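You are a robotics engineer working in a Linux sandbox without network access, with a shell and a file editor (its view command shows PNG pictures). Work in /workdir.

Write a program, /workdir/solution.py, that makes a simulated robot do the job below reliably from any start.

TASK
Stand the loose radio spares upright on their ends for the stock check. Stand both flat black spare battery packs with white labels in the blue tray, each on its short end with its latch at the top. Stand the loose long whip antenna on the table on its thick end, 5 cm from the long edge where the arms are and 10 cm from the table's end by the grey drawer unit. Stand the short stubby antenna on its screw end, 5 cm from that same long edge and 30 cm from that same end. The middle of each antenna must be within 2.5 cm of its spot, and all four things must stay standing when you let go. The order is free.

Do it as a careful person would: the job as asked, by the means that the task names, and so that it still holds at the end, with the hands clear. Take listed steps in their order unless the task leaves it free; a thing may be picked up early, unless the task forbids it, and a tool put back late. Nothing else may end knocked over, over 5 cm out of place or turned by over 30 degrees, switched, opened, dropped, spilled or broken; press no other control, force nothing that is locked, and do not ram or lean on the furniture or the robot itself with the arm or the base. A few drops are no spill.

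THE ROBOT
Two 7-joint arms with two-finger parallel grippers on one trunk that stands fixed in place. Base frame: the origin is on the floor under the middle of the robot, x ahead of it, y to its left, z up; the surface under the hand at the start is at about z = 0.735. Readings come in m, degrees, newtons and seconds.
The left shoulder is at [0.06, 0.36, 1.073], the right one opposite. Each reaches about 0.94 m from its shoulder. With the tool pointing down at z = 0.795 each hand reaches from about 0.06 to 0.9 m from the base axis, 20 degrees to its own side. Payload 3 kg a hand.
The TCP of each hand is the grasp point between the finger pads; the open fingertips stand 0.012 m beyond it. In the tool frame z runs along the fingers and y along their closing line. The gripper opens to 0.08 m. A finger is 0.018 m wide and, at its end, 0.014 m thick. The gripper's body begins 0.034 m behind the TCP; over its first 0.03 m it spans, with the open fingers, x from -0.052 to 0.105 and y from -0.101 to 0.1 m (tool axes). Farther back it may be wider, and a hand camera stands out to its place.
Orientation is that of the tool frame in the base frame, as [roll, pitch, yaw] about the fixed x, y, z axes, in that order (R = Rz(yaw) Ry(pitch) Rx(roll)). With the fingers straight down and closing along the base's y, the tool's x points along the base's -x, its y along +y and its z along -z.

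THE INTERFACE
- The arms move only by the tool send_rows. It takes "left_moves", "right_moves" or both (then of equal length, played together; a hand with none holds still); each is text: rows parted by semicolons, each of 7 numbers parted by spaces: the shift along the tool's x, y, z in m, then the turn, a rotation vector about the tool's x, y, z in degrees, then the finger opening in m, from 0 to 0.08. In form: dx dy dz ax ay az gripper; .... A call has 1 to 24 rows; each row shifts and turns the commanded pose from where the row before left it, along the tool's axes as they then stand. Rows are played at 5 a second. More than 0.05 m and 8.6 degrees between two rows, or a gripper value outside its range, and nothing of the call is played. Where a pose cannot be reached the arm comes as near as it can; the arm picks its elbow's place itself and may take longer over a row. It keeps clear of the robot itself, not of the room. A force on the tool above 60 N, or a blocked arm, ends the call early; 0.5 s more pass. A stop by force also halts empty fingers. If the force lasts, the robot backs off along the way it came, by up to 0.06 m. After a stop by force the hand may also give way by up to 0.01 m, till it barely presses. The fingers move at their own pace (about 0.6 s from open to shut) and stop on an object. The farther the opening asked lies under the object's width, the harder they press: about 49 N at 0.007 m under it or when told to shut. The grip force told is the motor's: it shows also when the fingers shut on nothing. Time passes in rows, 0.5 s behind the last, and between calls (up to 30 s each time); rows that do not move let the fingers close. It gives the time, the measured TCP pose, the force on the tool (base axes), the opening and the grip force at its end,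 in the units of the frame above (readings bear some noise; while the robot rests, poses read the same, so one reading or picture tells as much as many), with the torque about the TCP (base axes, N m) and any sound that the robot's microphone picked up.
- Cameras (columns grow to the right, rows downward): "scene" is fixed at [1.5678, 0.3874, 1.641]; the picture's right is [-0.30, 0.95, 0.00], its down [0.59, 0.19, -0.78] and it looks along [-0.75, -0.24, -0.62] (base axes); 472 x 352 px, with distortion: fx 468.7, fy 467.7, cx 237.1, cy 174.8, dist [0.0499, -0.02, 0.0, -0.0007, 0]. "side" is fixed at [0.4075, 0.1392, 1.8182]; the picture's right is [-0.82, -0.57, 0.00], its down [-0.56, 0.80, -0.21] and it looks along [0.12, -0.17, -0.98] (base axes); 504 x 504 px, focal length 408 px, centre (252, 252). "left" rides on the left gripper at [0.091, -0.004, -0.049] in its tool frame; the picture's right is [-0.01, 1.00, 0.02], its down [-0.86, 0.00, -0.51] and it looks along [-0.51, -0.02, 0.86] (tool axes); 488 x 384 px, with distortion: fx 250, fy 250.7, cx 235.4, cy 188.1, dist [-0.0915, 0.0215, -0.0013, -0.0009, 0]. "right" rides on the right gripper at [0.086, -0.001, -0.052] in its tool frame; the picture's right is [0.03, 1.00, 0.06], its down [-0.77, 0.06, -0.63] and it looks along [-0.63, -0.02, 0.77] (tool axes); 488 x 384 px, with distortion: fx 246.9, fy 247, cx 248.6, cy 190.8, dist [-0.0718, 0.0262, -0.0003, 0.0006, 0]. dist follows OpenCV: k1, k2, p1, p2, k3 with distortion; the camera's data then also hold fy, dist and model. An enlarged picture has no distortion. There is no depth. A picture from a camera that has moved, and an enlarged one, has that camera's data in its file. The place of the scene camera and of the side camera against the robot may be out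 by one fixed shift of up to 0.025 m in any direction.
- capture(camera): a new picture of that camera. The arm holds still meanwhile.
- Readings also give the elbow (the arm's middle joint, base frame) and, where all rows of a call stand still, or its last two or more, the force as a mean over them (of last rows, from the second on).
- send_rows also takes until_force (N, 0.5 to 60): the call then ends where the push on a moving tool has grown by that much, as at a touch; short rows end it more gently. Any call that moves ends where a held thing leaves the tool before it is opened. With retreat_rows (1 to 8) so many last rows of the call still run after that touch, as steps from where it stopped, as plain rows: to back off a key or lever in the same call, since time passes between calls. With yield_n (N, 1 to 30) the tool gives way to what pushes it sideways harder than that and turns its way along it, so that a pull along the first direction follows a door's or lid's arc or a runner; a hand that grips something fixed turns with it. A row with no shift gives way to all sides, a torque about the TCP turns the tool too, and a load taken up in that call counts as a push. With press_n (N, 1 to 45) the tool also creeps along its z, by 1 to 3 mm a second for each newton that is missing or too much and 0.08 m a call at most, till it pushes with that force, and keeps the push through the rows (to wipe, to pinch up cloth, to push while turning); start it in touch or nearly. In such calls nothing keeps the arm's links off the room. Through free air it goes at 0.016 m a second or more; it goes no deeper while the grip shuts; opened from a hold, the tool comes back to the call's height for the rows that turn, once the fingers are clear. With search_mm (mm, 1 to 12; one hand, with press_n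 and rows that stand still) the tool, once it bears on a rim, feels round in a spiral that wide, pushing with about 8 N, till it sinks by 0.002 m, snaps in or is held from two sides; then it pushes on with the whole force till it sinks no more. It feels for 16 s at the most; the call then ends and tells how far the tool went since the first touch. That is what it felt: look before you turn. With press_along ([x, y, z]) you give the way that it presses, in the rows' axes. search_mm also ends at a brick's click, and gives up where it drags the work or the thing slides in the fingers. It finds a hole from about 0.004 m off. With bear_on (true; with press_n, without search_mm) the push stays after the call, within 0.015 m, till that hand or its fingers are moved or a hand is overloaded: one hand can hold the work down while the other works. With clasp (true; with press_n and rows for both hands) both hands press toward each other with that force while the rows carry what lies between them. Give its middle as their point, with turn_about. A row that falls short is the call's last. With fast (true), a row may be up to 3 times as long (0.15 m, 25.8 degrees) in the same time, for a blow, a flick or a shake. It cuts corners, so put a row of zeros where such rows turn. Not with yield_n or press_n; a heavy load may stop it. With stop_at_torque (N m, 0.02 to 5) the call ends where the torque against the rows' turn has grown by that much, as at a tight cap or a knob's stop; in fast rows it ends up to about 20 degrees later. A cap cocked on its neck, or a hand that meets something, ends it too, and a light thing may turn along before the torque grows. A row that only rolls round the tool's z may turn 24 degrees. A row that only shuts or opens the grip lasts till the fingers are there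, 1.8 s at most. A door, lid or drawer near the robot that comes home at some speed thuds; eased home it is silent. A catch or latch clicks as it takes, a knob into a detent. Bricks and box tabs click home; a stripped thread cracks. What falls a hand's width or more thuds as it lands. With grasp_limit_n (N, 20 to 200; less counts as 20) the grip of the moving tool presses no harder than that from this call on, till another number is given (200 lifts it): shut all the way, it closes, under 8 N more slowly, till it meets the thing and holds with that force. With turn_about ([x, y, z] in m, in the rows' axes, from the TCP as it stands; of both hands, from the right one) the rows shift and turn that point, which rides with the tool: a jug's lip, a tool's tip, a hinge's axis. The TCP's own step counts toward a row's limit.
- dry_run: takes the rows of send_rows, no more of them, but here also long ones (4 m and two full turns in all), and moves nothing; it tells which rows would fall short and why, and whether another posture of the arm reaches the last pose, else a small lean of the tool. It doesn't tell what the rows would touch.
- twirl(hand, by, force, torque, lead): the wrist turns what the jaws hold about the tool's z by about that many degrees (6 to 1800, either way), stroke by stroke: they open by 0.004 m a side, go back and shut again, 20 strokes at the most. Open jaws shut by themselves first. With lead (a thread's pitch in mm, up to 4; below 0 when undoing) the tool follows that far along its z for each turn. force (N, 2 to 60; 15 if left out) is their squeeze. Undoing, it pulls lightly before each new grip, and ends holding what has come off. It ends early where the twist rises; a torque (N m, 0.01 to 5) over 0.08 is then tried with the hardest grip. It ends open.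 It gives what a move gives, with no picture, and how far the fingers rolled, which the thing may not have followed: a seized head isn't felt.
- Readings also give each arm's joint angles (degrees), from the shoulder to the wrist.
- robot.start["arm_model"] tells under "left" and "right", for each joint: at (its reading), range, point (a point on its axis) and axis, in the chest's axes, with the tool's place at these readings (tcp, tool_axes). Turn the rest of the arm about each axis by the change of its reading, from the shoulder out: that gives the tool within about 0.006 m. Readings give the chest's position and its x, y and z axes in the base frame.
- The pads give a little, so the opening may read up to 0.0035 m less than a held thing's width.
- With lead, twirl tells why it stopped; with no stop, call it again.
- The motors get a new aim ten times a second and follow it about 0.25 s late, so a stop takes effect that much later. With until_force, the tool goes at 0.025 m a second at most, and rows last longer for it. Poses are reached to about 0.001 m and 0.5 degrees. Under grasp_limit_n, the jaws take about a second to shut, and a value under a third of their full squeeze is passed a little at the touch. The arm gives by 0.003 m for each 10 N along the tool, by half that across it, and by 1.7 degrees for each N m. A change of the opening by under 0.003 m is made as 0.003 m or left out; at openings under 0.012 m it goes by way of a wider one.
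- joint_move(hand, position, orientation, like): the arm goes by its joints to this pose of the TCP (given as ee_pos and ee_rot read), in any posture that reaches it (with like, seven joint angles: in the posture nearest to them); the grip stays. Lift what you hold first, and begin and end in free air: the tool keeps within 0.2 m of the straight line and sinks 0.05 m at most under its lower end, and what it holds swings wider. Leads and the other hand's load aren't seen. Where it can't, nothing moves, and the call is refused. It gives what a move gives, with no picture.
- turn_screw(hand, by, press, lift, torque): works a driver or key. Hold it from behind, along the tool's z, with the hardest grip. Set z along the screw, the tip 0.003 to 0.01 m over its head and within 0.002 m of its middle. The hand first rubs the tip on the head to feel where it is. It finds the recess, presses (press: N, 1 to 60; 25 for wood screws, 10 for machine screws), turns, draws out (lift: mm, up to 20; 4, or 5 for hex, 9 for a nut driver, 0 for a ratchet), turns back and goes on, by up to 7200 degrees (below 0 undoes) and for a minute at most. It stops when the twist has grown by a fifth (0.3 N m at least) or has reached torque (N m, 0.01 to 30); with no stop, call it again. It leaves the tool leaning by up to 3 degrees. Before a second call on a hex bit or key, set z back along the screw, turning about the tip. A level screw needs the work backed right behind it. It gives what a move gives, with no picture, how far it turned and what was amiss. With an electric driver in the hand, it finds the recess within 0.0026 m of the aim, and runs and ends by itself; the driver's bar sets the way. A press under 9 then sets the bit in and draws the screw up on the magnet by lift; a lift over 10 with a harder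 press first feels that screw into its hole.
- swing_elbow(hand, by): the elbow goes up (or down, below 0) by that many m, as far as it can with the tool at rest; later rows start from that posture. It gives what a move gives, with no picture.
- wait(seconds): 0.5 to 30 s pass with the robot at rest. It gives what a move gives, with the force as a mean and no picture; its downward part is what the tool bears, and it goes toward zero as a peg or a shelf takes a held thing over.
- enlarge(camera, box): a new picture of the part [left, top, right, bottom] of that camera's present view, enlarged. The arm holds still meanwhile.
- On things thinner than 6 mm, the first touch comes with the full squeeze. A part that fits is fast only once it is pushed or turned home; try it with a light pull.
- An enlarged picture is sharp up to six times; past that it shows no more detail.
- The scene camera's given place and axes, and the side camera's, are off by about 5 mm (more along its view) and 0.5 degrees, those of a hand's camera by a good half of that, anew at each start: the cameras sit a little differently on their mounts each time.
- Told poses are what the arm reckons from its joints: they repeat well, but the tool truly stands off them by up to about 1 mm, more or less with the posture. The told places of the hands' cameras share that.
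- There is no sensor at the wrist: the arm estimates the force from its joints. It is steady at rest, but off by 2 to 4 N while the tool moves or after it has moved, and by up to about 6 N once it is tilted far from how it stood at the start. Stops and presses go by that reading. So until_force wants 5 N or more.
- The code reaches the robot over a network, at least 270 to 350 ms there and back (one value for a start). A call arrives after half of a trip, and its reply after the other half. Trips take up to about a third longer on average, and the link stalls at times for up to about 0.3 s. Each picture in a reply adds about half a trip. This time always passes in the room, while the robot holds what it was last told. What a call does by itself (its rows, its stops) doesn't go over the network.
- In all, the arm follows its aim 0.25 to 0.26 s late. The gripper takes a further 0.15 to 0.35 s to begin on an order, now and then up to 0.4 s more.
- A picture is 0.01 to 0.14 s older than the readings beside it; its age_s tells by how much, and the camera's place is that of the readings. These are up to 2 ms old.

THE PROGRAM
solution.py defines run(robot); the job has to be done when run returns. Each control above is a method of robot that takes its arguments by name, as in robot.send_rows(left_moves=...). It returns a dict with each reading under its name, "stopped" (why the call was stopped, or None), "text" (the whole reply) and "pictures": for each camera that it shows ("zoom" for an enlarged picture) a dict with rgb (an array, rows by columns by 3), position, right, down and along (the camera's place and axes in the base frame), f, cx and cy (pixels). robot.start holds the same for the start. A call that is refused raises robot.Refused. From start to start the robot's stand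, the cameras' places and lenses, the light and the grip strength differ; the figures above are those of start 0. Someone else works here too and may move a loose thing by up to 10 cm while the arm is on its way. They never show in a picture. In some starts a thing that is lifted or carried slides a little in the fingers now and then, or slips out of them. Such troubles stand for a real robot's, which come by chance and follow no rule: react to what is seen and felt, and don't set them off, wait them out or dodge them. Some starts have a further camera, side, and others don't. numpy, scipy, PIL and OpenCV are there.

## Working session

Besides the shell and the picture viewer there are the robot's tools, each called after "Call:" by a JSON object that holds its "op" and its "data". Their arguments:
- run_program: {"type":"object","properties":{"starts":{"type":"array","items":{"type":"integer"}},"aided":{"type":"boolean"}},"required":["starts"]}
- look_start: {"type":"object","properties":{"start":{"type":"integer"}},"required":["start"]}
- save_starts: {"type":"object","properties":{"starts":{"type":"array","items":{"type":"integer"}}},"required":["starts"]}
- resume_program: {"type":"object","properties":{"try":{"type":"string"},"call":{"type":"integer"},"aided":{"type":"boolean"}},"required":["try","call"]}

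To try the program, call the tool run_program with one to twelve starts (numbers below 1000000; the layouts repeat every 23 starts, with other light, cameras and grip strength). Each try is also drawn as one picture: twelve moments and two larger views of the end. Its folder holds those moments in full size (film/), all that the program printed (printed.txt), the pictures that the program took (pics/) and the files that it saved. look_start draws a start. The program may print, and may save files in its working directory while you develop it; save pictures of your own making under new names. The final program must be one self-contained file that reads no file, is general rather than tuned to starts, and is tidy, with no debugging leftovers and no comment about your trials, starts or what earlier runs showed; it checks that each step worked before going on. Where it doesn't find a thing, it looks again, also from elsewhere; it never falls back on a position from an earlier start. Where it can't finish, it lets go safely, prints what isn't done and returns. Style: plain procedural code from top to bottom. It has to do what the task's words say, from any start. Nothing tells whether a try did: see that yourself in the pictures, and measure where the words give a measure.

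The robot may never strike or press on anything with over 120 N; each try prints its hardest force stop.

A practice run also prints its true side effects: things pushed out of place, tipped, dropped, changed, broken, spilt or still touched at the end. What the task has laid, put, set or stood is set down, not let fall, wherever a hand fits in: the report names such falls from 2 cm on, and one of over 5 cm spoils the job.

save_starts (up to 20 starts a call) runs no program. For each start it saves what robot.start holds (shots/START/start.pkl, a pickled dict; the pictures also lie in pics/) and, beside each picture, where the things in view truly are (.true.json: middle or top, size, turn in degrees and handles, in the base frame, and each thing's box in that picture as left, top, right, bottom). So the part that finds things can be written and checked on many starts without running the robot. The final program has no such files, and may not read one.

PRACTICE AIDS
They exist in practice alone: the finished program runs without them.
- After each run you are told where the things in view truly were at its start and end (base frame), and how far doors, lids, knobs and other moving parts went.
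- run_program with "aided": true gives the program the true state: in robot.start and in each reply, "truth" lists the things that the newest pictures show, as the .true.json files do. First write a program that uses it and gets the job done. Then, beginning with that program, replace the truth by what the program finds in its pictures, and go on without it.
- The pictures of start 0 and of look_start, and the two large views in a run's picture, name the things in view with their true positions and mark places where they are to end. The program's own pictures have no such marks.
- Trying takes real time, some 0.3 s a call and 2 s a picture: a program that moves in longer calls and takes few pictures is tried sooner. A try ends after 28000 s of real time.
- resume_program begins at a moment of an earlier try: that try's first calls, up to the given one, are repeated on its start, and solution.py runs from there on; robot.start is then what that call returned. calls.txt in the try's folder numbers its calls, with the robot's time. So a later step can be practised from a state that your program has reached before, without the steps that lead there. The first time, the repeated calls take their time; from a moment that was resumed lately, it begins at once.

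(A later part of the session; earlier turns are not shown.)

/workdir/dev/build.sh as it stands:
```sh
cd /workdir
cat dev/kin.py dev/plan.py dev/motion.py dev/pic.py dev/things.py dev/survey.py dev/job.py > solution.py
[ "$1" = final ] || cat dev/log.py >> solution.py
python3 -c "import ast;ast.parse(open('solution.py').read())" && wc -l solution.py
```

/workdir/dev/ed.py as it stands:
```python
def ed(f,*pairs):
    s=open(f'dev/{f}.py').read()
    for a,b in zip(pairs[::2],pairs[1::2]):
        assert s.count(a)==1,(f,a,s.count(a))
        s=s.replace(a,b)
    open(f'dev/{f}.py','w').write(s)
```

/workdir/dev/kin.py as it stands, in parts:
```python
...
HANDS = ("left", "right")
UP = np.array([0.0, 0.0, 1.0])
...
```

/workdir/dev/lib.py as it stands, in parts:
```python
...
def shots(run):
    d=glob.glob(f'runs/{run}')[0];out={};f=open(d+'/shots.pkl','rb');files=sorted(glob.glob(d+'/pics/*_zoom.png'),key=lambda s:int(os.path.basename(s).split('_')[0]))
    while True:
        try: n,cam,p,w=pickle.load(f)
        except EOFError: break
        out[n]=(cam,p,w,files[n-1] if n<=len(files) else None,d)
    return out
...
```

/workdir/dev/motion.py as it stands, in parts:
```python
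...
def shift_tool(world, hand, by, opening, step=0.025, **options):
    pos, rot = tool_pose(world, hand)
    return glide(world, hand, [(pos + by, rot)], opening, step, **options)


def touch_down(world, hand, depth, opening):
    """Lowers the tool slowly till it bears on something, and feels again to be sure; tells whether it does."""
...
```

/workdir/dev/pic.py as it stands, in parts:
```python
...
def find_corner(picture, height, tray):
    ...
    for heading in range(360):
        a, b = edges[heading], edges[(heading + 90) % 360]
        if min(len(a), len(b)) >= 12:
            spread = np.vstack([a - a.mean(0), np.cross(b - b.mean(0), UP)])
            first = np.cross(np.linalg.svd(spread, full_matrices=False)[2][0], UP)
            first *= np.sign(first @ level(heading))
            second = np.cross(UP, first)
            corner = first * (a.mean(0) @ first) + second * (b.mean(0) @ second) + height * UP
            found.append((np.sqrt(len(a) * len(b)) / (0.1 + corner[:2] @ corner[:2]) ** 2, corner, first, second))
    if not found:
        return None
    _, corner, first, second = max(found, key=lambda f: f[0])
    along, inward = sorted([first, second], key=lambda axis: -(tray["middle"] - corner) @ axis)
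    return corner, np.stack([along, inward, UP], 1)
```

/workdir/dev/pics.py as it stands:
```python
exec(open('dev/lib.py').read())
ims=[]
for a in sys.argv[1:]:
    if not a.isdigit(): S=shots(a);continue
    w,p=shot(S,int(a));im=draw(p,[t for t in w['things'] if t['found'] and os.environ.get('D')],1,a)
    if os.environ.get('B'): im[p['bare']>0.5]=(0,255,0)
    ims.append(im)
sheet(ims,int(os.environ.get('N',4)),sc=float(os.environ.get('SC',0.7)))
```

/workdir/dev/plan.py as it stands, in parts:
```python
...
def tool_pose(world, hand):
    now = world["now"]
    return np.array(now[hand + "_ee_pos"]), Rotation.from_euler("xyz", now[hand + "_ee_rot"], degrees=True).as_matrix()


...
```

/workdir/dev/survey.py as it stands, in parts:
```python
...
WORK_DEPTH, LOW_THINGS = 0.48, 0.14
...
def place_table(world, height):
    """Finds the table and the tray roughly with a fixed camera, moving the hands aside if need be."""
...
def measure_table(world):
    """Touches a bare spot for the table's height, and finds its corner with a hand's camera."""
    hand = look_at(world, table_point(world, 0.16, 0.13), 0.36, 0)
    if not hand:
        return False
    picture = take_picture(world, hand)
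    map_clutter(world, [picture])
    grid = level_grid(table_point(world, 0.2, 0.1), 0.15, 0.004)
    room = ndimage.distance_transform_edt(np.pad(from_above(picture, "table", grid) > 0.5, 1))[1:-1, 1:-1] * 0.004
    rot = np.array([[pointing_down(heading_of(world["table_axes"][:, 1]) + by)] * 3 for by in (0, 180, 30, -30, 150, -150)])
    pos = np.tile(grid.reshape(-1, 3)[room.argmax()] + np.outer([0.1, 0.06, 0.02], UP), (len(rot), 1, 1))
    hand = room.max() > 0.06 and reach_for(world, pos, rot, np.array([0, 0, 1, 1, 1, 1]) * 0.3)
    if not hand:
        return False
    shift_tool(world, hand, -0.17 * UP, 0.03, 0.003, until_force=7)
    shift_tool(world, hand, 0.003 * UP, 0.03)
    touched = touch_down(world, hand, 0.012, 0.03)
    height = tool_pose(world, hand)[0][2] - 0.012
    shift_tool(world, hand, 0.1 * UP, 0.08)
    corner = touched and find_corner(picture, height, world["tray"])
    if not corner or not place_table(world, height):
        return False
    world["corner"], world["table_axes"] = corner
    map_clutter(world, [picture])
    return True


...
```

Call:
{"op": "resume_program", "data": {"try": "013_start7", "call": 218}}

```text
start 7: the program ran to its end; ended at 1596 s after 703 calls; force stops 0; side effects: radio on the floor; radio battery on the floor; radio was pushed out of place; picture: runs/016_start7/film.png
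truly, at the start (base frame, m): whip antenna middle [0.489, -0.169, 0.73], turned -39.0 degrees; long table front strip top [0.762, 0.263, 0.724], turned -129.0 degrees; stubby antenna middle [0.613, -0.057, 0.731], turned -129.0 degrees; spare battery middle [0.741, 0.103, 0.731], turned -129.0 degrees; spares tray floor top [0.771, 0.344, 0.727], turned -39.0 degrees; spare battery middle [0.687, 0.021, 0.731], turned -129.0 degrees; desk charger middle [0.656, -0.162, 0.755], turned -94.0 degrees; spares tray middle [0.771, 0.344, 0.736], turned -39.0 degrees; charger lead plug middle [0.765, -0.219, 0.73], turned -144.0 degrees; whip antenna middle [0.805, -0.443, 0.971], turned -129.0 degrees; radio twenty-one channel knob middle [0.782, -0.464, 0.871], turned to 0.0 degrees (shut 0.0, open 200.0); radio twenty-one volume knob middle [0.768, -0.486, 0.869], turned to 0.0 degrees (shut 0.0, open 240.0); radio twenty-one talk button middle [0.77, -0.484, 0.805], slid to -0.0 (shut 0.0, open 0.001); radio middle [0.791, -0.469, 0.793], turned -129.0 degrees; charger lead plug middle [0.82, -0.105, 0.792], turned -129.0 degrees; charger lead middle [0.832, -0.28, 0.732]
truly, at the end (base frame, m): whip antenna middle [0.489, -0.169, 0.73], turned -39.0 degrees; long table front strip top [0.762, 0.263, 0.724], turned -129.0 degrees; stubby antenna middle [0.613, -0.057, 0.731], turned -129.0 degrees; spare battery middle [0.718, 0.249, 0.745], turned -129.0 degrees; spares tray floor top [0.771, 0.344, 0.727], turned -39.0 degrees; spare battery middle [0.797, 0.379, 0.763], turned -126.0 degrees
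truly, parts that move: radio twenty-one channel knob turns from 0 (shut) to 200 (open) degrees: 0 at the start, 0 to 0 on the way, 0 at the end; radio twenty-one volume knob turns from 0 (shut) to 240 (open) degrees: 0 at the start, 0 to 0 on the way, 0 at the end; radio twenty-one talk button slides from 0 (shut) to 1 (open) mm: -0 at the start, -0 to -0 on the way, -0 at the end; spare battery one latch turns from 0 (shut) to 25 (open) degrees: -0 at the start, -0 to -0 on the way, -0 at the end; spare battery three latch turns from 0 (shut) to 25 (open) degrees: -0 at the start, -0 to -0 on the way, -0 at the end; load key slides from 0 (shut) to 2 (open) mm: -0 at the start, -0 to -0 on the way, -0 at the end; erase key slides from 0 (shut) to 2 (open) mm: -0 at the start, -0 to -0 on the way, -0 at the end; read key slides from 0 (shut) to 2 (open) mm: -0 at the start, -0 to -0 on the way, -0 at the end
Not done: a battery pack is not seen standing in its place.
Not done: a battery pack is not seen standing in its place.
Not done: the stubby antenna is not seen standing in its place.
Not done: the whip antenna is not seen standing in its place.
```

```bash
cd /workdir && python3 dev/brief.py '016*'
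```

```text
016_start7 NOTOUCH NOTABLE NOTOUCH NOTABLE survey NOVIEW unseen#10 unseen#12 NOVIEW NOVIEW unseen#14 unseen#16 unseen#16 NOVIEW NOTFOUND unseen#18 unseen#19 NOVIEW NOVIEW unseen#21 unseen#23 unseen#23 NOVIEW NOTFOUND unseen#25 unseen#27 NOVIEW NOVIEW unseen#28 unseen#29 unseen#29 NOVIEW NOTFOUND NOPLAN NUDGE unseen#33 unseen#35 NOVIEW NOVIEW unseen#36 unseen#37 unseen#37 NOVIEW NOTFOUND unseen#39 unseen#41 NOVIEW NOVIEW unseen#43 unseen#45 unseen#45 NOVIEW NOTFOUND unseen#47 unseen#49 NOVIEW NOVIEW unseen#51 unseen#53 unseen#53 NOVIEW NOTFOUND survey NOVIEW unseen#58 unseen#60 NOVIEW NOVIEW unseen#62 unseen#64 unseen#64 NOVIEW NOTFOUND unseen#66 unseen#68 NOVIEW NOVIEW unseen#70 unseen#72 unseen#72 NOVIEW NOTFOUND unseen#74 unseen#76 NOVIEW NOVIEW unseen#77 unseen#78 unseen#78 NOVIEW NOTFOUND NOPLAN NUDGE unseen#82 unseen#85 unseen#86 NOVIEW NOVIEW unseen#87 unseen#88 unseen#88 NOVIEW NOTFOUND unseen#90 unseen#92 NOVIEW NOVIEW unseen#96 unseen#98 NOVIEW NOVIEW unseen#100 unseen#102 unseen#102 NOVIEW NOTFOUND survey NOVIEW unseen#107 unseen#108 NOVIEW NOVIEW unseen#110 unseen#112 unseen#112 NOVIEW NOTFOUND NOPLAN NUDGE unseen#114 unseen#115 NOVIEW NOVIEW unseen#116 unseen#117 unseen#117 NOVIEW NOTFOUND NOPLAN NUDGE unseen#121 unseen#123 NOVIEW NOVIEW unseen#124 unseen#125 unseen#125 NOVIEW NOTFOUND unseen#127 unseen#132 unseen#134 NOVIEW NOVIEW unseen#136 unseen#138 unseen#138 NOVIEW NOTFOUND survey NOVIEW unseen#143 unseen#144 NOVIEW NOVIEW NOPLAN NUDGE NOPLAN NUDGE unseen#148 unseen#150 NOVIEW NOVIEW unseen#151 unseen#152 unseen#152 NOVIEW NOTFOUND NOPLAN NUDGE unseen#156 unseen#159 unseen#161 NOVIEW NOVIEW unseen#162 unseen#163 unseen#163 NOVIEW NOTFOUND unseen#165 unseen#167 unseen#168 unseen#170 NOVIEW NOVIEW unseen#171 unseen#173 unseen#173 NOVIEW unseen#175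 NOTFOUND unseen#178 unseen#181 unseen#182 unseen#184 NOVIEW NOVIEW unseen#186 unseen#188 unseen#188 NOVIEW unseen#191 NOTFOUND 
  END t1595.8 b(0.197,0.015,t0LOST) b(0.127,0.004,t0LOST) w(0.153,0.476,t91)
```

```bash
cd /workdir && head -32 runs/016_start7/log.txt | cut -c1-150; N=4 SC=0.66 python3 dev/pics.py '016*t7' 1 2 3 4
```

```text
 428.1 .pic 1 scene x1.0
 428.1 corner [ 0.734 -0.543  0.735] 50.0 tray [0.705 0.534 0.   ] [0.133 0.084]
 428.1 measure_table
 443.1   =look_at . 0.36 0 -> right
 443.1   .pic 2 right x0.9
 443.1   corner [ 0.734 -0.543  0.735] 50.0 tray [0.705 0.534 0.   ] [0.133 0.084]
 451.5   .stop right [0.122 0.115 0.079] [-0.1, -0.3, 0.3] w 0.0299 7  row 9 (right hand): touch; the commanded pose now lies on the row's line, as fa
 456.9   .stop right [0.123 0.115 0.071] [-1.6, -0.7, 1.7] w 0.0299 6  row 16 (right hand): touch; the commanded pose now lies on the row's line, as f
 459.1   .stop right [0.122 0.116 0.069] [-2.2, -0.6, 1.9] w 0.0299 6  row 7 (right hand): touch; the commanded pose now lies on the row's line, as fa
 461.2   .stop right [0.122 0.116 0.067] [-1.1, 0.1, 1.8] w 0.0299 6  row 6 (right hand): touch; the commanded pose now lies on the row's line, as far
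 463.4   =touch_down right 0.012 0.03 -> False
 465.1 =measure_table -> False
 465.1 measure_table
 468.4   =look_at . 0.36 0 -> right
 468.4   .pic 3 right x0.9
 468.4   corner [ 0.734 -0.543  0.735] 50.0 tray [0.705 0.534 0.   ] [0.133 0.084]
 475.9   .stop right [0.108 0.108 0.064] [-1.1, -0.1, 0.2] w 0.0294 7  row 14 (right hand): touch; the commanded pose now lies on the row's line, as f
 481.2   =touch_down right 0.012 0.03 -> False
 482.9 =measure_table -> False
 482.9 measure_table
 486.1   =look_at . 0.36 0 -> right
 486.1   .pic 4 right x0.9
 486.1   corner [ 0.734 -0.543  0.735] 50.0 tray [0.705 0.534 0.   ] [0.133 0.084]
 498.8   .stop right [0.107 0.108 0.002] [0.6, -1.5, 1.3] w 0.0304 7  row 11 (right hand): touch; the commanded pose now lies on the row's line, as fa
 502.4   .stop right [0.107 0.108 0.002] [0.7, -0.6, -0.1] w 0.0304 6  row 8 (right hand): touch; the commanded pose now lies on the row's line, as fa
 504.2   .stop right [0.107 0.108 0.002] [0.7, -0.6, -0.1] w 0.0304 6  row 5 (right hand): touch; the commanded pose now lies on the row's line, as fa
 504.2   =touch_down right 0.012 0.03 -> True
 505.8   .pic 5 scene x1.0
 505.8   corner [ 0.248 -0.171  0.725] 51.1 tray [0.726 0.088 0.   ] [0.135 0.086]
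 505.8   corner [ 0.76  -0.587  0.725] 50.6 tray [0.723 0.578 0.   ] [0.135 0.086]
 505.8 =measure_table -> True
 505.8 survey
```

View /workdir/dev/t.png

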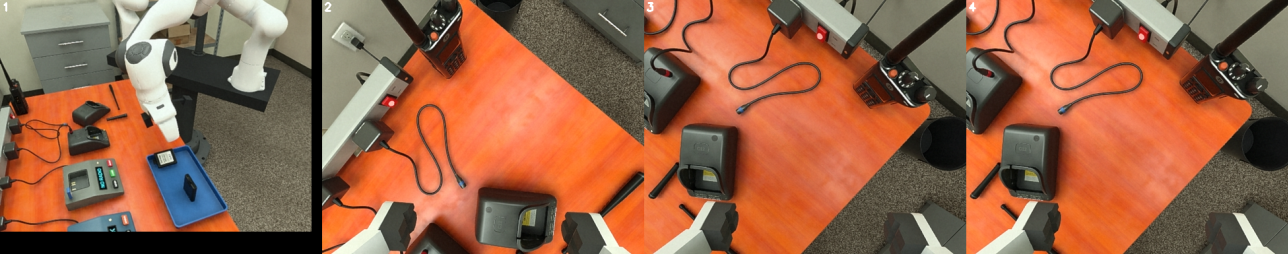

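```bash
cd /workdir && python3 - <<'E'
exec(open('dev/ed.py').read())
ed('pic','''            found.append((np.sqrt(len(a) * len(b)) / (0.1 + corner[:2] @ corner[:2]) ** 2, corner, first, second))
    if not found:
        return None
    _, corner, first, second = max(found, key=lambda f: f[0])
    along, inward = sorted([first, second], key=lambda axis: -(tray["middle"] - corner) @ axis)
    return corner, np.stack([along, inward, UP], 1)
''','''            along, across = sorted([first, second], key=lambda axis: -(tray["middle"] - corner) @ axis)
            arms_at_edge, within_reach = corner @ across > 0, np.linalg.norm(corner[:2]) < 1
            if arms_at_edge and within_reach and 0 < (tray["middle"] - corner) @ across < WORK_DEPTH:
                found.append((np.sqrt(len(a) * len(b)) / (0.1 + corner[:2] @ corner[:2]) ** 2, corner, np.stack([along, across, UP], 1)))
    return max(found, key=lambda candidate: candidate[0])[1:] if found else None
''')
ed('survey','''    shift_tool(world, hand, -0.17 * UP, 0.03, 0.003, until_force=7)
    shift_tool(world, hand, 0.003 * UP, 0.03)
    touched = touch_down(world, hand, 0.012, 0.03)
''','''    lowest, touched = world["corner"][2] - 0.08, False
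    for _ in range(8):
        if touched or shift_tool(world, hand, (lowest - tool_pose(world, hand)[0][2]) * UP, 0.03, 0.003, until_force=7):
            break
        shift_tool(world, hand, 0.003 * UP, 0.03)
        touched = touch_down(world, hand, 0.012, 0.03)
''','''    if not corner or not place_table(world, height):
        return False
''','''    if not (touched and place_table(world, height) and corner and np.linalg.norm(corner[0] - world["corner"]) < 0.08):
        return False
''')
E
cat dev/t_corner.py | head -12
```

```text
import sys,pickle,json,glob,time,types
for f in ('kin','plan','pic','fake'): exec(open(f'dev/{f}.py').read())
np.set_printoptions(suppress=True,precision=3,linewidth=200)
for i in range(40):
    st=pickle.load(open(f'shots/{i}/start.pkl','rb'))
    truth=sum([json.load(open(f))['things'] for f in glob.glob(f'shots/{i}/pics/*.true.json')],[])
    w=fake_world(st,truth);t0=time.time()
    p=describe(w,st['pictures']['scene']);z=w['corner'][2]
    tr=find_tray([p],z);c=tr and find_corner(p,z,tr)
    if not c: print(i,'FAIL',tr);continue
    print(i,(1000*(tr['middle']-w['tray']['middle'])[:2]).round(),(1000*(tr['half']-w['tray']['half'])).round(),(1000*(c[0]-w['corner'])[:2]).round(),'%.1f'%wrap(heading_of(c[1][:,0])-heading_of(w['table_axes'][:,0])),end=' | ' if i%3<2 else '\n')
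print(time.time()-t0)
```

```bash
cd /workdir && sed -i 's/world\["corner"\]) < 0.08):/world["corner"]) < 0.12):/' dev/survey.py && sh dev/build.sh
```

```text
1418 solution.py
```

Call:
{"op": "resume_program", "data": {"try": "013_start7", "call": 218}}

```text
start 7: the program ran to its end; ended at 1967 s after 819 calls; force stops 0; side effects: parts tray tipped; parts tray was pushed out of place; spare battery was dropped, not set down; parts tray was dropped, not set down; spare battery was let fall 18 cm into its place; picture: runs/017_start7/film.png
truly, at the start (base frame, m): whip antenna middle [0.489, -0.169, 0.73], turned -39.0 degrees; long table front strip top [0.762, 0.263, 0.724], turned -129.0 degrees; stubby antenna middle [0.613, -0.057, 0.731], turned -129.0 degrees; spare battery middle [0.741, 0.103, 0.731], turned -129.0 degrees; spares tray floor top [0.771, 0.344, 0.727], turned -39.0 degrees; spare battery middle [0.687, 0.021, 0.731], turned -129.0 degrees; desk charger middle [0.656, -0.162, 0.755], turned -94.0 degrees; spares tray middle [0.771, 0.344, 0.736], turned -39.0 degrees; charger lead plug middle [0.765, -0.219, 0.73], turned -144.0 degrees; whip antenna middle [0.805, -0.443, 0.971], turned -129.0 degrees; radio twenty-one channel knob middle [0.782, -0.464, 0.871], turned to 0.0 degrees (shut 0.0, open 200.0); radio twenty-one volume knob middle [0.768, -0.486, 0.869], turned to 0.0 degrees (shut 0.0, open 240.0); radio twenty-one talk button middle [0.77, -0.484, 0.805], slid to -0.0 (shut 0.0, open 0.001); radio middle [0.791, -0.469, 0.793], turned -129.0 degrees; charger lead plug middle [0.82, -0.105, 0.792], turned -129.0 degrees; charger lead middle [0.832, -0.28, 0.732]
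truly, at the end (base frame, m): whip antenna middle [0.345, -0.118, 0.833], turned -120.0 degrees; long table front strip top [0.762, 0.263, 0.724], turned -129.0 degrees; stubby antenna middle [0.47, 0.039, 0.772], turned -82.0 degrees; spare battery middle [0.586, 0.653, 0.013], turned 147.0 degrees; spares tray floor top [0.581, 0.669, 0.036], turned 63.0 degrees; spare battery middle [0.703, 0.663, 0.013], turned -142.0 degrees
truly, parts that move: radio twenty-one channel knob turns from 0 (shut) to 200 (open) degrees: 0 at the start, 0 to 0 on the way, 0 at the end; radio twenty-one volume knob turns from 0 (shut) to 240 (open) degrees: 0 at the start, 0 to 0 on the way, 0 at the end; radio twenty-one talk button slides from 0 (shut) to 1 (open) mm: -0 at the start, -0 to -0 on the way, -0 at the end; spare battery one latch turns from 0 (shut) to 25 (open) degrees: -0 at the start, -0 to -0 on the way, -0 at the end; spare battery three latch turns from 0 (shut) to 25 (open) degrees: -0 at the start, -0 to -0 on the way, -0 at the end; load key slides from 0 (shut) to 2 (open) mm: -0 at the start, -0 to -0 on the way, -0 at the end; erase key slides from 0 (shut) to 2 (open) mm: -0 at the start, -0 to -0 on the way, -0 at the end; read key slides from 0 (shut) to 2 (open) mm: -0 at the start, -0 to -0 on the way, -0 at the end
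Not done: a battery pack is not seen standing in its place.
Not done: a battery pack is not seen standing in its place.
```

```bash
cd /workdir && python3 dev/brief.py '017*' | cut -c1-400
```

```text
017_start7 survey unseen#9 NUDGE NOPLAN NUDGE NUDGE 
  #17 b@0.62,0.10,90 L0.62/25/1 UP c4.3 F38@617.7 F41@618.8 own(-1,-16.4,-0.1) GIVEUP LAYBACK F38@621.3 bump@622.7 unseen#23 
  #26 b@0.79,0.06,79 L0.3/-30/-1 lay c4.5 bump@669.6 GIVEUP nograsp NOPLAN NUDGE 
  #31 b@0.78,0.08,79 L0.45/0/1 lay c1.3 bump@728.7 GIVEUP nograsp 
  #34 b@0.78,0.07,79 L0.45/-15/1 lay c1.5 bump@745.5 GIVEUP nograsp 
  #37 b@0.78,0.07,79 L0.45/-15/1 lay c1.5 bump@763.4 GIVEUP nograsp NUDGE 
  #44 b@0.77,0.08,80 L0.45/0/1 lay c0.7 bump@813.5 GIVEUP nograsp NUDGE 
  #47 b@0.77,0.08,80 L0.45/0/-1 lay c1.2 bump@843.6 GIVEUP nograsp 
  #52 b@0.78,0.09,80 L0.45/0/1 lay c0.8 bump@865.7 GIVEUP nograsp 
  #55 b@0.77,0.08,80 L0.45/15/1 lay c1.3 bump@882.9 GIVEUP nograsp 
  #58 s@0.32,0.22,90 R0.3/0/1 lay c0.6 
  #62 s@0.35,0.10,51 R0.55/30/1 UP c1.8 
  #70 w@0.15,0.19,1 L0.33/12/-1 UP c2.8   unseen#84 unseen#87 unseen#88 survey NUDGE NOPLAN NUDGE 
  #94 b@0.78,0.08,80 L0.3/0/-1 lay c2.5 bump@1162.5 GIVEUP nograsp 
  #97 b@0.78,0.09,80 L0.3/15/1 lay c6.4 bump@1215.7 
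  #103 b@0.36,0.10,21 L0.62/25/-1 UP c7.2 replan NOPLAN NUDGE 
  #106 b@0.37,0.11,20 L0.62/25/-1 UP c7.1 F20@1322.2 own(4,11.6,0.6) bump@1325.2 unseen#114 unseen#117 unseen#119 unseen#120 unseen#122 NOPLAN NUDGE unseen#136 unseen#139 unseen#140 unseen#141 unseen#143 unseen#144 unseen#146 unseen#148 unseen#149 unseen#151 unseen#154 NOTFOUND survey unseen#163 unseen#166 unseen#167 unseen#169 unseen#170 unseen#171 unseen#173 unseen#175 unseen#176 unseen#178 unse
  ...
  END t1966.8 b(0.249,0.273,t78) b(0.650,0.438,t90) s(0.302,0.049,t0) w(0.101,0.050,t0)
```

Call:
{"op": "save_starts", "data": {"starts": [40,41,42,43,44,45,46,47,48,49,50,51,52,53,54,55,56,57,58,59]}}

```text
shots/40: start.pkl, pics/000_scene.true.json, pics/000_right.true.json, pics/000_left.true.json, pics/000_side.true.json
shots/41: start.pkl, pics/000_scene.true.json, pics/000_right.true.json, pics/000_left.true.json, pics/000_side.true.json
shots/42: start.pkl, pics/000_scene.true.json, pics/000_right.true.json, pics/000_left.true.json, pics/000_side.true.json
shots/43: start.pkl, pics/000_scene.true.json, pics/000_right.true.json, pics/000_left.true.json, pics/000_side.true.json
shots/44: start.pkl, pics/000_scene.true.json, pics/000_right.true.json, pics/000_left.true.json, pics/000_side.true.json
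shots/45: start.pkl, pics/000_scene.true.json, pics/000_right.true.json, pics/000_left.true.json, pics/000_side.true.json
shots/46: start.pkl, pics/000_scene.true.json, pics/000_right.true.json, pics/000_left.true.json, pics/000_side.true.json
shots/47: start.pkl, pics/000_scene.true.json, pics/000_right.true.json, pics/000_left.true.json, pics/000_side.true.json
shots/48: start.pkl, pics/000_scene.true.json, pics/000_right.true.json, pics/000_left.true.json, pics/000_side.true.json
shots/49: start.pkl, pics/000_scene.true.json, pics/000_right.true.json, pics/000_left.true.json, pics/000_side.true.json
shots/50: start.pkl, pics/000_scene.true.json, pics/000_right.true.json, pics/000_left.true.json, pics/000_side.true.json
shots/51: start.pkl, pics/000_scene.true.json, pics/000_right.true.json, pics/000_left.true.json, pics/000_side.true.json
shots/52: start.pkl, pics/000_scene.true.json, pics/000_right.true.json, pics/000_left.true.json, pics/000_side.true.json
shots/53: start.pkl, pics/000_scene.true.json, pics/000_right.true.json, pics/000_left.true.json, pics/000_side.true.json
shots/54: start.pkl, pics/000_scene.true.json, pics/000_right.true.json, pics/000_left.true.json, pics/000_side.true.json
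shots/55: start.pkl, pics/000_scene.true.json, pics/000_right.true.json, pics/000_left.true.json, pics/000_side.true.json
shots/56: start.pkl, pics/000_scene.true.json, pics/000_right.true.json, pics/000_left.true.json, pics/000_side.true.json
shots/57: start.pkl, pics/000_scene.true.json, pics/000_right.true.json, pics/000_left.true.json, pics/000_side.true.json
shots/58: start.pkl, pics/000_scene.true.json, pics/000_right.true.json, pics/000_left.true.json, pics/000_side.true.json
shots/59: start.pkl, pics/000_scene.true.json, pics/000_right.true.json, pics/000_left.true.json, pics/000_side.true.json
```

```bash
cd /workdir && awk '/=survey/,/\.pic 32 /' runs/017_start7/log.txt | head -64 | cut -c1-135 | grep -vE 'still_there|=look_at|=approach|=make|=let_go|=find'; D=1 N=5 SC=0.53 python3 dev/pics.py '017*t7' 7 11 12 13 14 15 16 17 19 20 21 22 26 27 32
```

```text
 515.0 =survey -> None
 515.0 find battery
 531.5   .pic 9 right x0.9
 531.5   =look_for right battery . -> False
 536.0   .pic 10 right x0.9
 536.0   .pic 11 right x3.7
 536.0   =look_for right (battery [0.249 0.273 0.026] h138 t77.7 f-1 m0.56 ) . -> True
 536.0 slide_clear (battery [0.249 0.273 0.026] h138 t77.7 f-1 m0.56 )
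 536.0 =slide_clear -> False
 536.0 =plan_move (battery [0.249 0.273 0.026] h138 t77.7 f-1 m0.56 ) -> None
 536.0 slide_clear (battery [0.249 0.273 0.026] h138 t77.7 f-1 m0.56 )
 536.0 =slide_clear -> False
 536.0 slide_clear (battery [0.623 0.105 0.017] h90 t89.5 f1 m0.78 )
 561.6   .pic 12 left x2.0
 561.6   .pic 13 left x1.0
 561.6   .pic 14 left x1.9
 561.6   =look_for left (battery [0.619 0.107 0.017] h90 t90.4 f1 m0.69 ) -> True
 574.5   .stop left [0.62  0.106 0.048] [1.3, 2.5, 2.5] w 0.0 6  row 22 (left hand): touch; the commanded pose now lies on the row's li
 576.5   .stop left [0.62  0.107 0.048] [1.3, 2.5, 2.0] w 0.0 6  row 6 (left hand): touch; the commanded pose now lies on the row's lin
 576.5   =touch_down left 0.032 0 -> True
 583.9   .pic 15 left x2.0
 583.9   .pic 16 left x1.0
 583.9   .pic 17 left x2.0
 583.9   =look_for left (battery [0.624 0.102 0.01 ] h90 t90.0 f1 m0.75 ) -> True
 583.9 =slide_clear -> True
 583.9 =plan_move (battery [0.624 0.102 0.01 ] h90 t90.0 f1 m0.75 ) -> <left (0.62, 25, 1) sw0 up1 c4.3 to[0.77  0.066 0.003]>
 583.9 make (battery [0.624 0.102 0.01 ] h90 t90.0 f1 m0.75 ) <left (0.62, 25, 1) sw0 up1 c4.3 to[0.77  0.066 0.003]>
 592.5   .pic 18 left x2.1
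 592.5   =look_for left (battery [0.625 0.102 0.01 ] h90 t90.0 f1 m0.87 ) -> True
 592.5   grasp (battery [0.625 0.102 0.01 ] h90 t90.0 f1 m0.87 ) <left (0.62, 25, 1) sw0 up1 c0.0 to[0.77  0.066 0.003]>
 597.4     .pic 19 left x1.0
 603.7     .stop left [0.625 0.112 0.017] [1.1, 1.1, 1.9] w 0.0798 6  row 12 (left hand): touch; the commanded pose now lies on the row
 604.8     .pic 20 left x1.0
 611.4   =grasp -> True
 611.4   .pic 21 left x1.6
 617.7   .stop left [0.773 0.061 0.101] [-1.4, 1.2, 38.1] w 0.0616 None 
 618.8   .stop left [0.773 0.058 0.102] [-0.6, 1.5, 41.1] w 0.0616 None 
 618.8   stand_plumb (battery [0.626 0.102 0.01 ] h90 t90.0 f1 m0.76 ) <left (0.62, 25, 1) sw0 up1 c0.0 to[0.77  0.066 0.003]> (held gr
 618.8     .pic 22 left x1.5
 618.8     =seen_in_hand left (held grip[-0.002  0.007  0.043] lean24.9 yaw0.0) -> (held grip[-0.002  0.008  0.042] lean8.5 yaw-0.1)
 618.8   =stand_plumb -> None
 618.8   =give_up <left (0.62, 25, 1) sw0 up1 c0.0 to[0.77  0.066 0.003]> -> None
 618.8   lay_back (battery [0.626 0.102 0.01 ] h90 t90.0 f1 m0.76 ) <left (0.62, 25, 1) sw0 up1 c0.0 to[0.77  0.066 0.003]>
 621.3     .stop left [0.772 0.059 0.101] [-3.4, -1.9, 38.2] w 0.0616 None 
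 622.7     .stop left [0.771 0.061 0.101] [-2.3, 0.1, 5.4] w 0.0616 15  row 3 (left hand): touch; the commanded pose now lies on the ro
 624.3     .stop left [0.772 0.059 0.101] [-0.6, 1.3, 1.5] w 0.0616 7  row 3 (left hand): touch; the commanded pose now lies on the row
 624.3   =lay_back -> None
 624.3   let_go left (battery [0.626 0.102 0.01 ] h90 t90.0 f1 m0.76 ) (held grip[-0.002  0.007  0.043] lean24.9 yaw0.0)
 632.2     .pic 23 left x1.9
 632.2     =look_for left (battery [0.774 0.066 0.092] h90 t0.7 f1 m0.76 LOST) -> False
 632.2 find (battery [0.774 0.066 0.092] h90 t0.7 f1 m0.76 LOST)
 639.5   .pic 24 left x4.9
 639.5   .pic 25 left x1.0
 639.5   .pic 26 left x4.4
 639.5   =look_for left (battery [0.79  0.057 0.01 ] h79 t90.0 f1 m0.82 ) None -> True
```

View /workdir/dev/t.png

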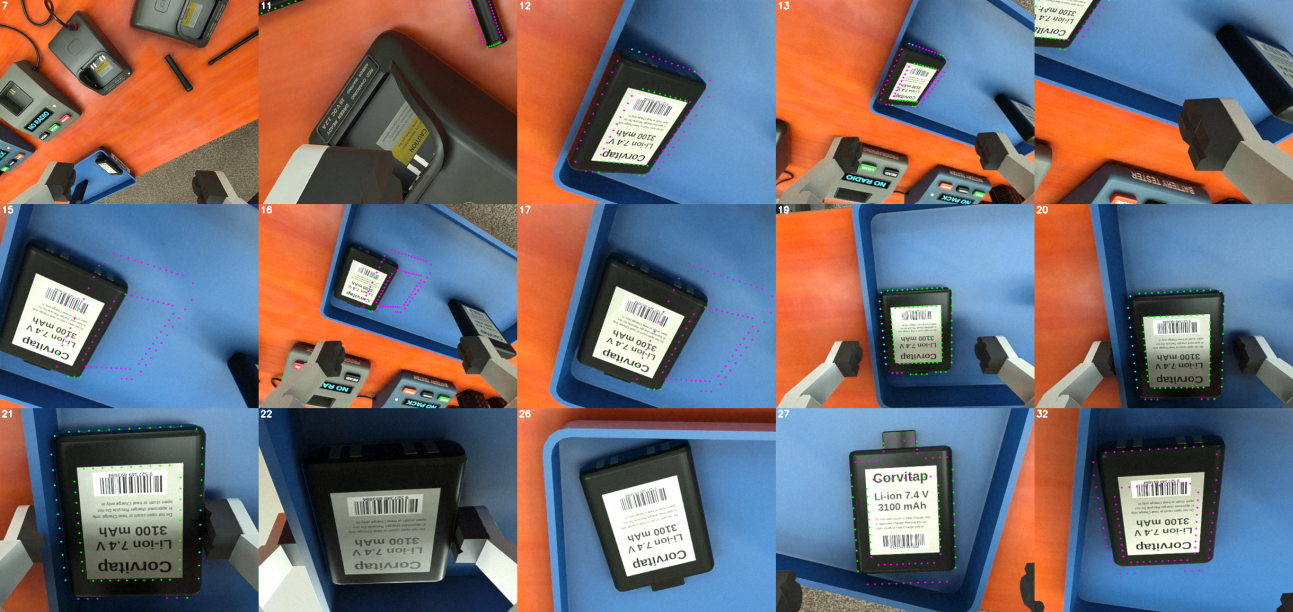

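```bash
cd /workdir && python3 - <<'E'
exec(open('/workdir/dev/lib.py').read())
for r in sorted(glob.glob('runs/01[2347]*')):
    S=shots(r[5:]);o=set()
    for n,(cam,p,w,f,d) in S.items():
        if cam in HANDS and 0.05<w['now'][cam+'_width']<0.07 and w['now'][cam+'_grasp_force']>10:
            o.add((round(w['now'][cam+'_width']*1000,1),*[round(float(t['width'])*1000,1) for t in w['things'][:2]],round(w['now'][cam+'_grasp_force'])))
    print(r[5:],sorted(o)[::max(1,len(o)-1)])
E
grep -h '=look_for.*True' runs/01[234]*/log.txt | grep -o '(\w* .* m[0-9.]*' | awk '{k=$1" "($(NF-2)~/t[0-9]\./?"up":"lying")" "$(NF-1); m=substr($NF,2); b=int(m*20)/20; c[k" "b]++} END{for(i in c) print i,c[i]}' | sort | paste - - - - -
```

```text
012_start12 [(57.8, 54.8, 57.1, 42), (58.0, 58.1, 56.0, 42)]
012_start18 [(58.4, 57.8, 58.5, 64), (58.8, 59.0, 58.2, 64)]
012_start2 [(59.2, 58.7, 59.5, 56), (59.3, 57.2, 59.1, 56)]
013_start10 [(58.1, 58.6, 58.6, 21), (58.1, 59.3, 58.6, 21)]
013_start3 [(57.2, 56.6, 58.2, 47), (57.6, 58.9, 57.2, 47)]
013_start4 [(57.5, 56.5, 56.7, 64), (57.5, 57.0, 57.3, 64)]
013_start5 [(58.3, 58.0, 58.7, 22), (58.3, 59.4, 58.8, 22)]
013_start6 [(59.0, 56.3, 58.8, 21), (59.0, 57.3, 58.8, 21)]
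013_start7 [(57.5, 56.5, 57.1, 62), (57.7, 57.1, 57.3, 63)]
013_start8 [(59.7, 60.5, 60.5, 60), (59.7, 60.5, 61.3, 59)]
013_start9 [(59.8, 58.3, 59.5, 62), (59.8, 59.5, 58.9, 63)]
014_start10 [(58.1, 58.3, 58.5, 20), (58.2, 59.3, 58.6, 22)]
014_start11 [(57.9, 57.7, 55.8, 38), (58.1, 56.5, 57.2, 38)]
014_start13 [(58.1, 59.0, 58.0, 40), (58.1, 60.0, 58.0, 41)]
014_start14 [(58.4, 57.8, 58.3, 30), (58.4, 58.0, 57.9, 30)]
014_start15 [(59.6, 58.3, 60.3, 68), (59.6, 60.8, 58.7, 68)]
014_start16 [(60.2, 58.4, 59.0, 59), (60.2, 59.6, 59.4, 60)]
014_start7 [(57.5, 56.8, 56.7, 62), (57.7, 57.0, 57.4, 63)]
014_start8 [(59.7, 58.6, 60.5, 59), (59.7, 61.4, 58.6, 59)]
017_start7 [(61.6, 59.1, 57.3, 63), (61.6, 59.4, 56.8, 63)]
(battery lying f1 0.65 43	(battery lying f1 0.7 171	(battery lying f1 0.75 56	(battery lying f1 0.8 12	(battery lying f1 0.85 53
(battery lying f1 0.9 9	(battery up f1 0.55 2	(battery up f1 0.75 12	(battery up f1 0.8 26	(battery up f1 0.85 43
(battery up f1 0.9 2	(stubby lying f1 0.55 1	(stubby lying f1 0.6 1	(stubby lying f1 0.65 1	(stubby lying f1 0.75 1
(stubby lying f1 0.8 1	(stubby lying f1 0.85 33	(stubby lying f1 0.9 36	(stubby up f-1 0.6 1	(stubby up f1 0.6 1
(stubby up f1 0.65 1	(stubby up f1 0.8 8	(stubby up f1 0.85 19	(stubby up f1 0.9 21	(whip lying f1 0.8 6
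(whip lying f1 0.85 20	(whip lying f1 0.9 7	(whip up f1 0.55 1	(whip up f1 0.6 1	(whip up f1 0.65 5
(whip up f1 0.7 16	(whip up f1 0.75 8	(whip up f1 0.8 11	(whip up f1 0.85 7	(whip up f1 0.9 1
```

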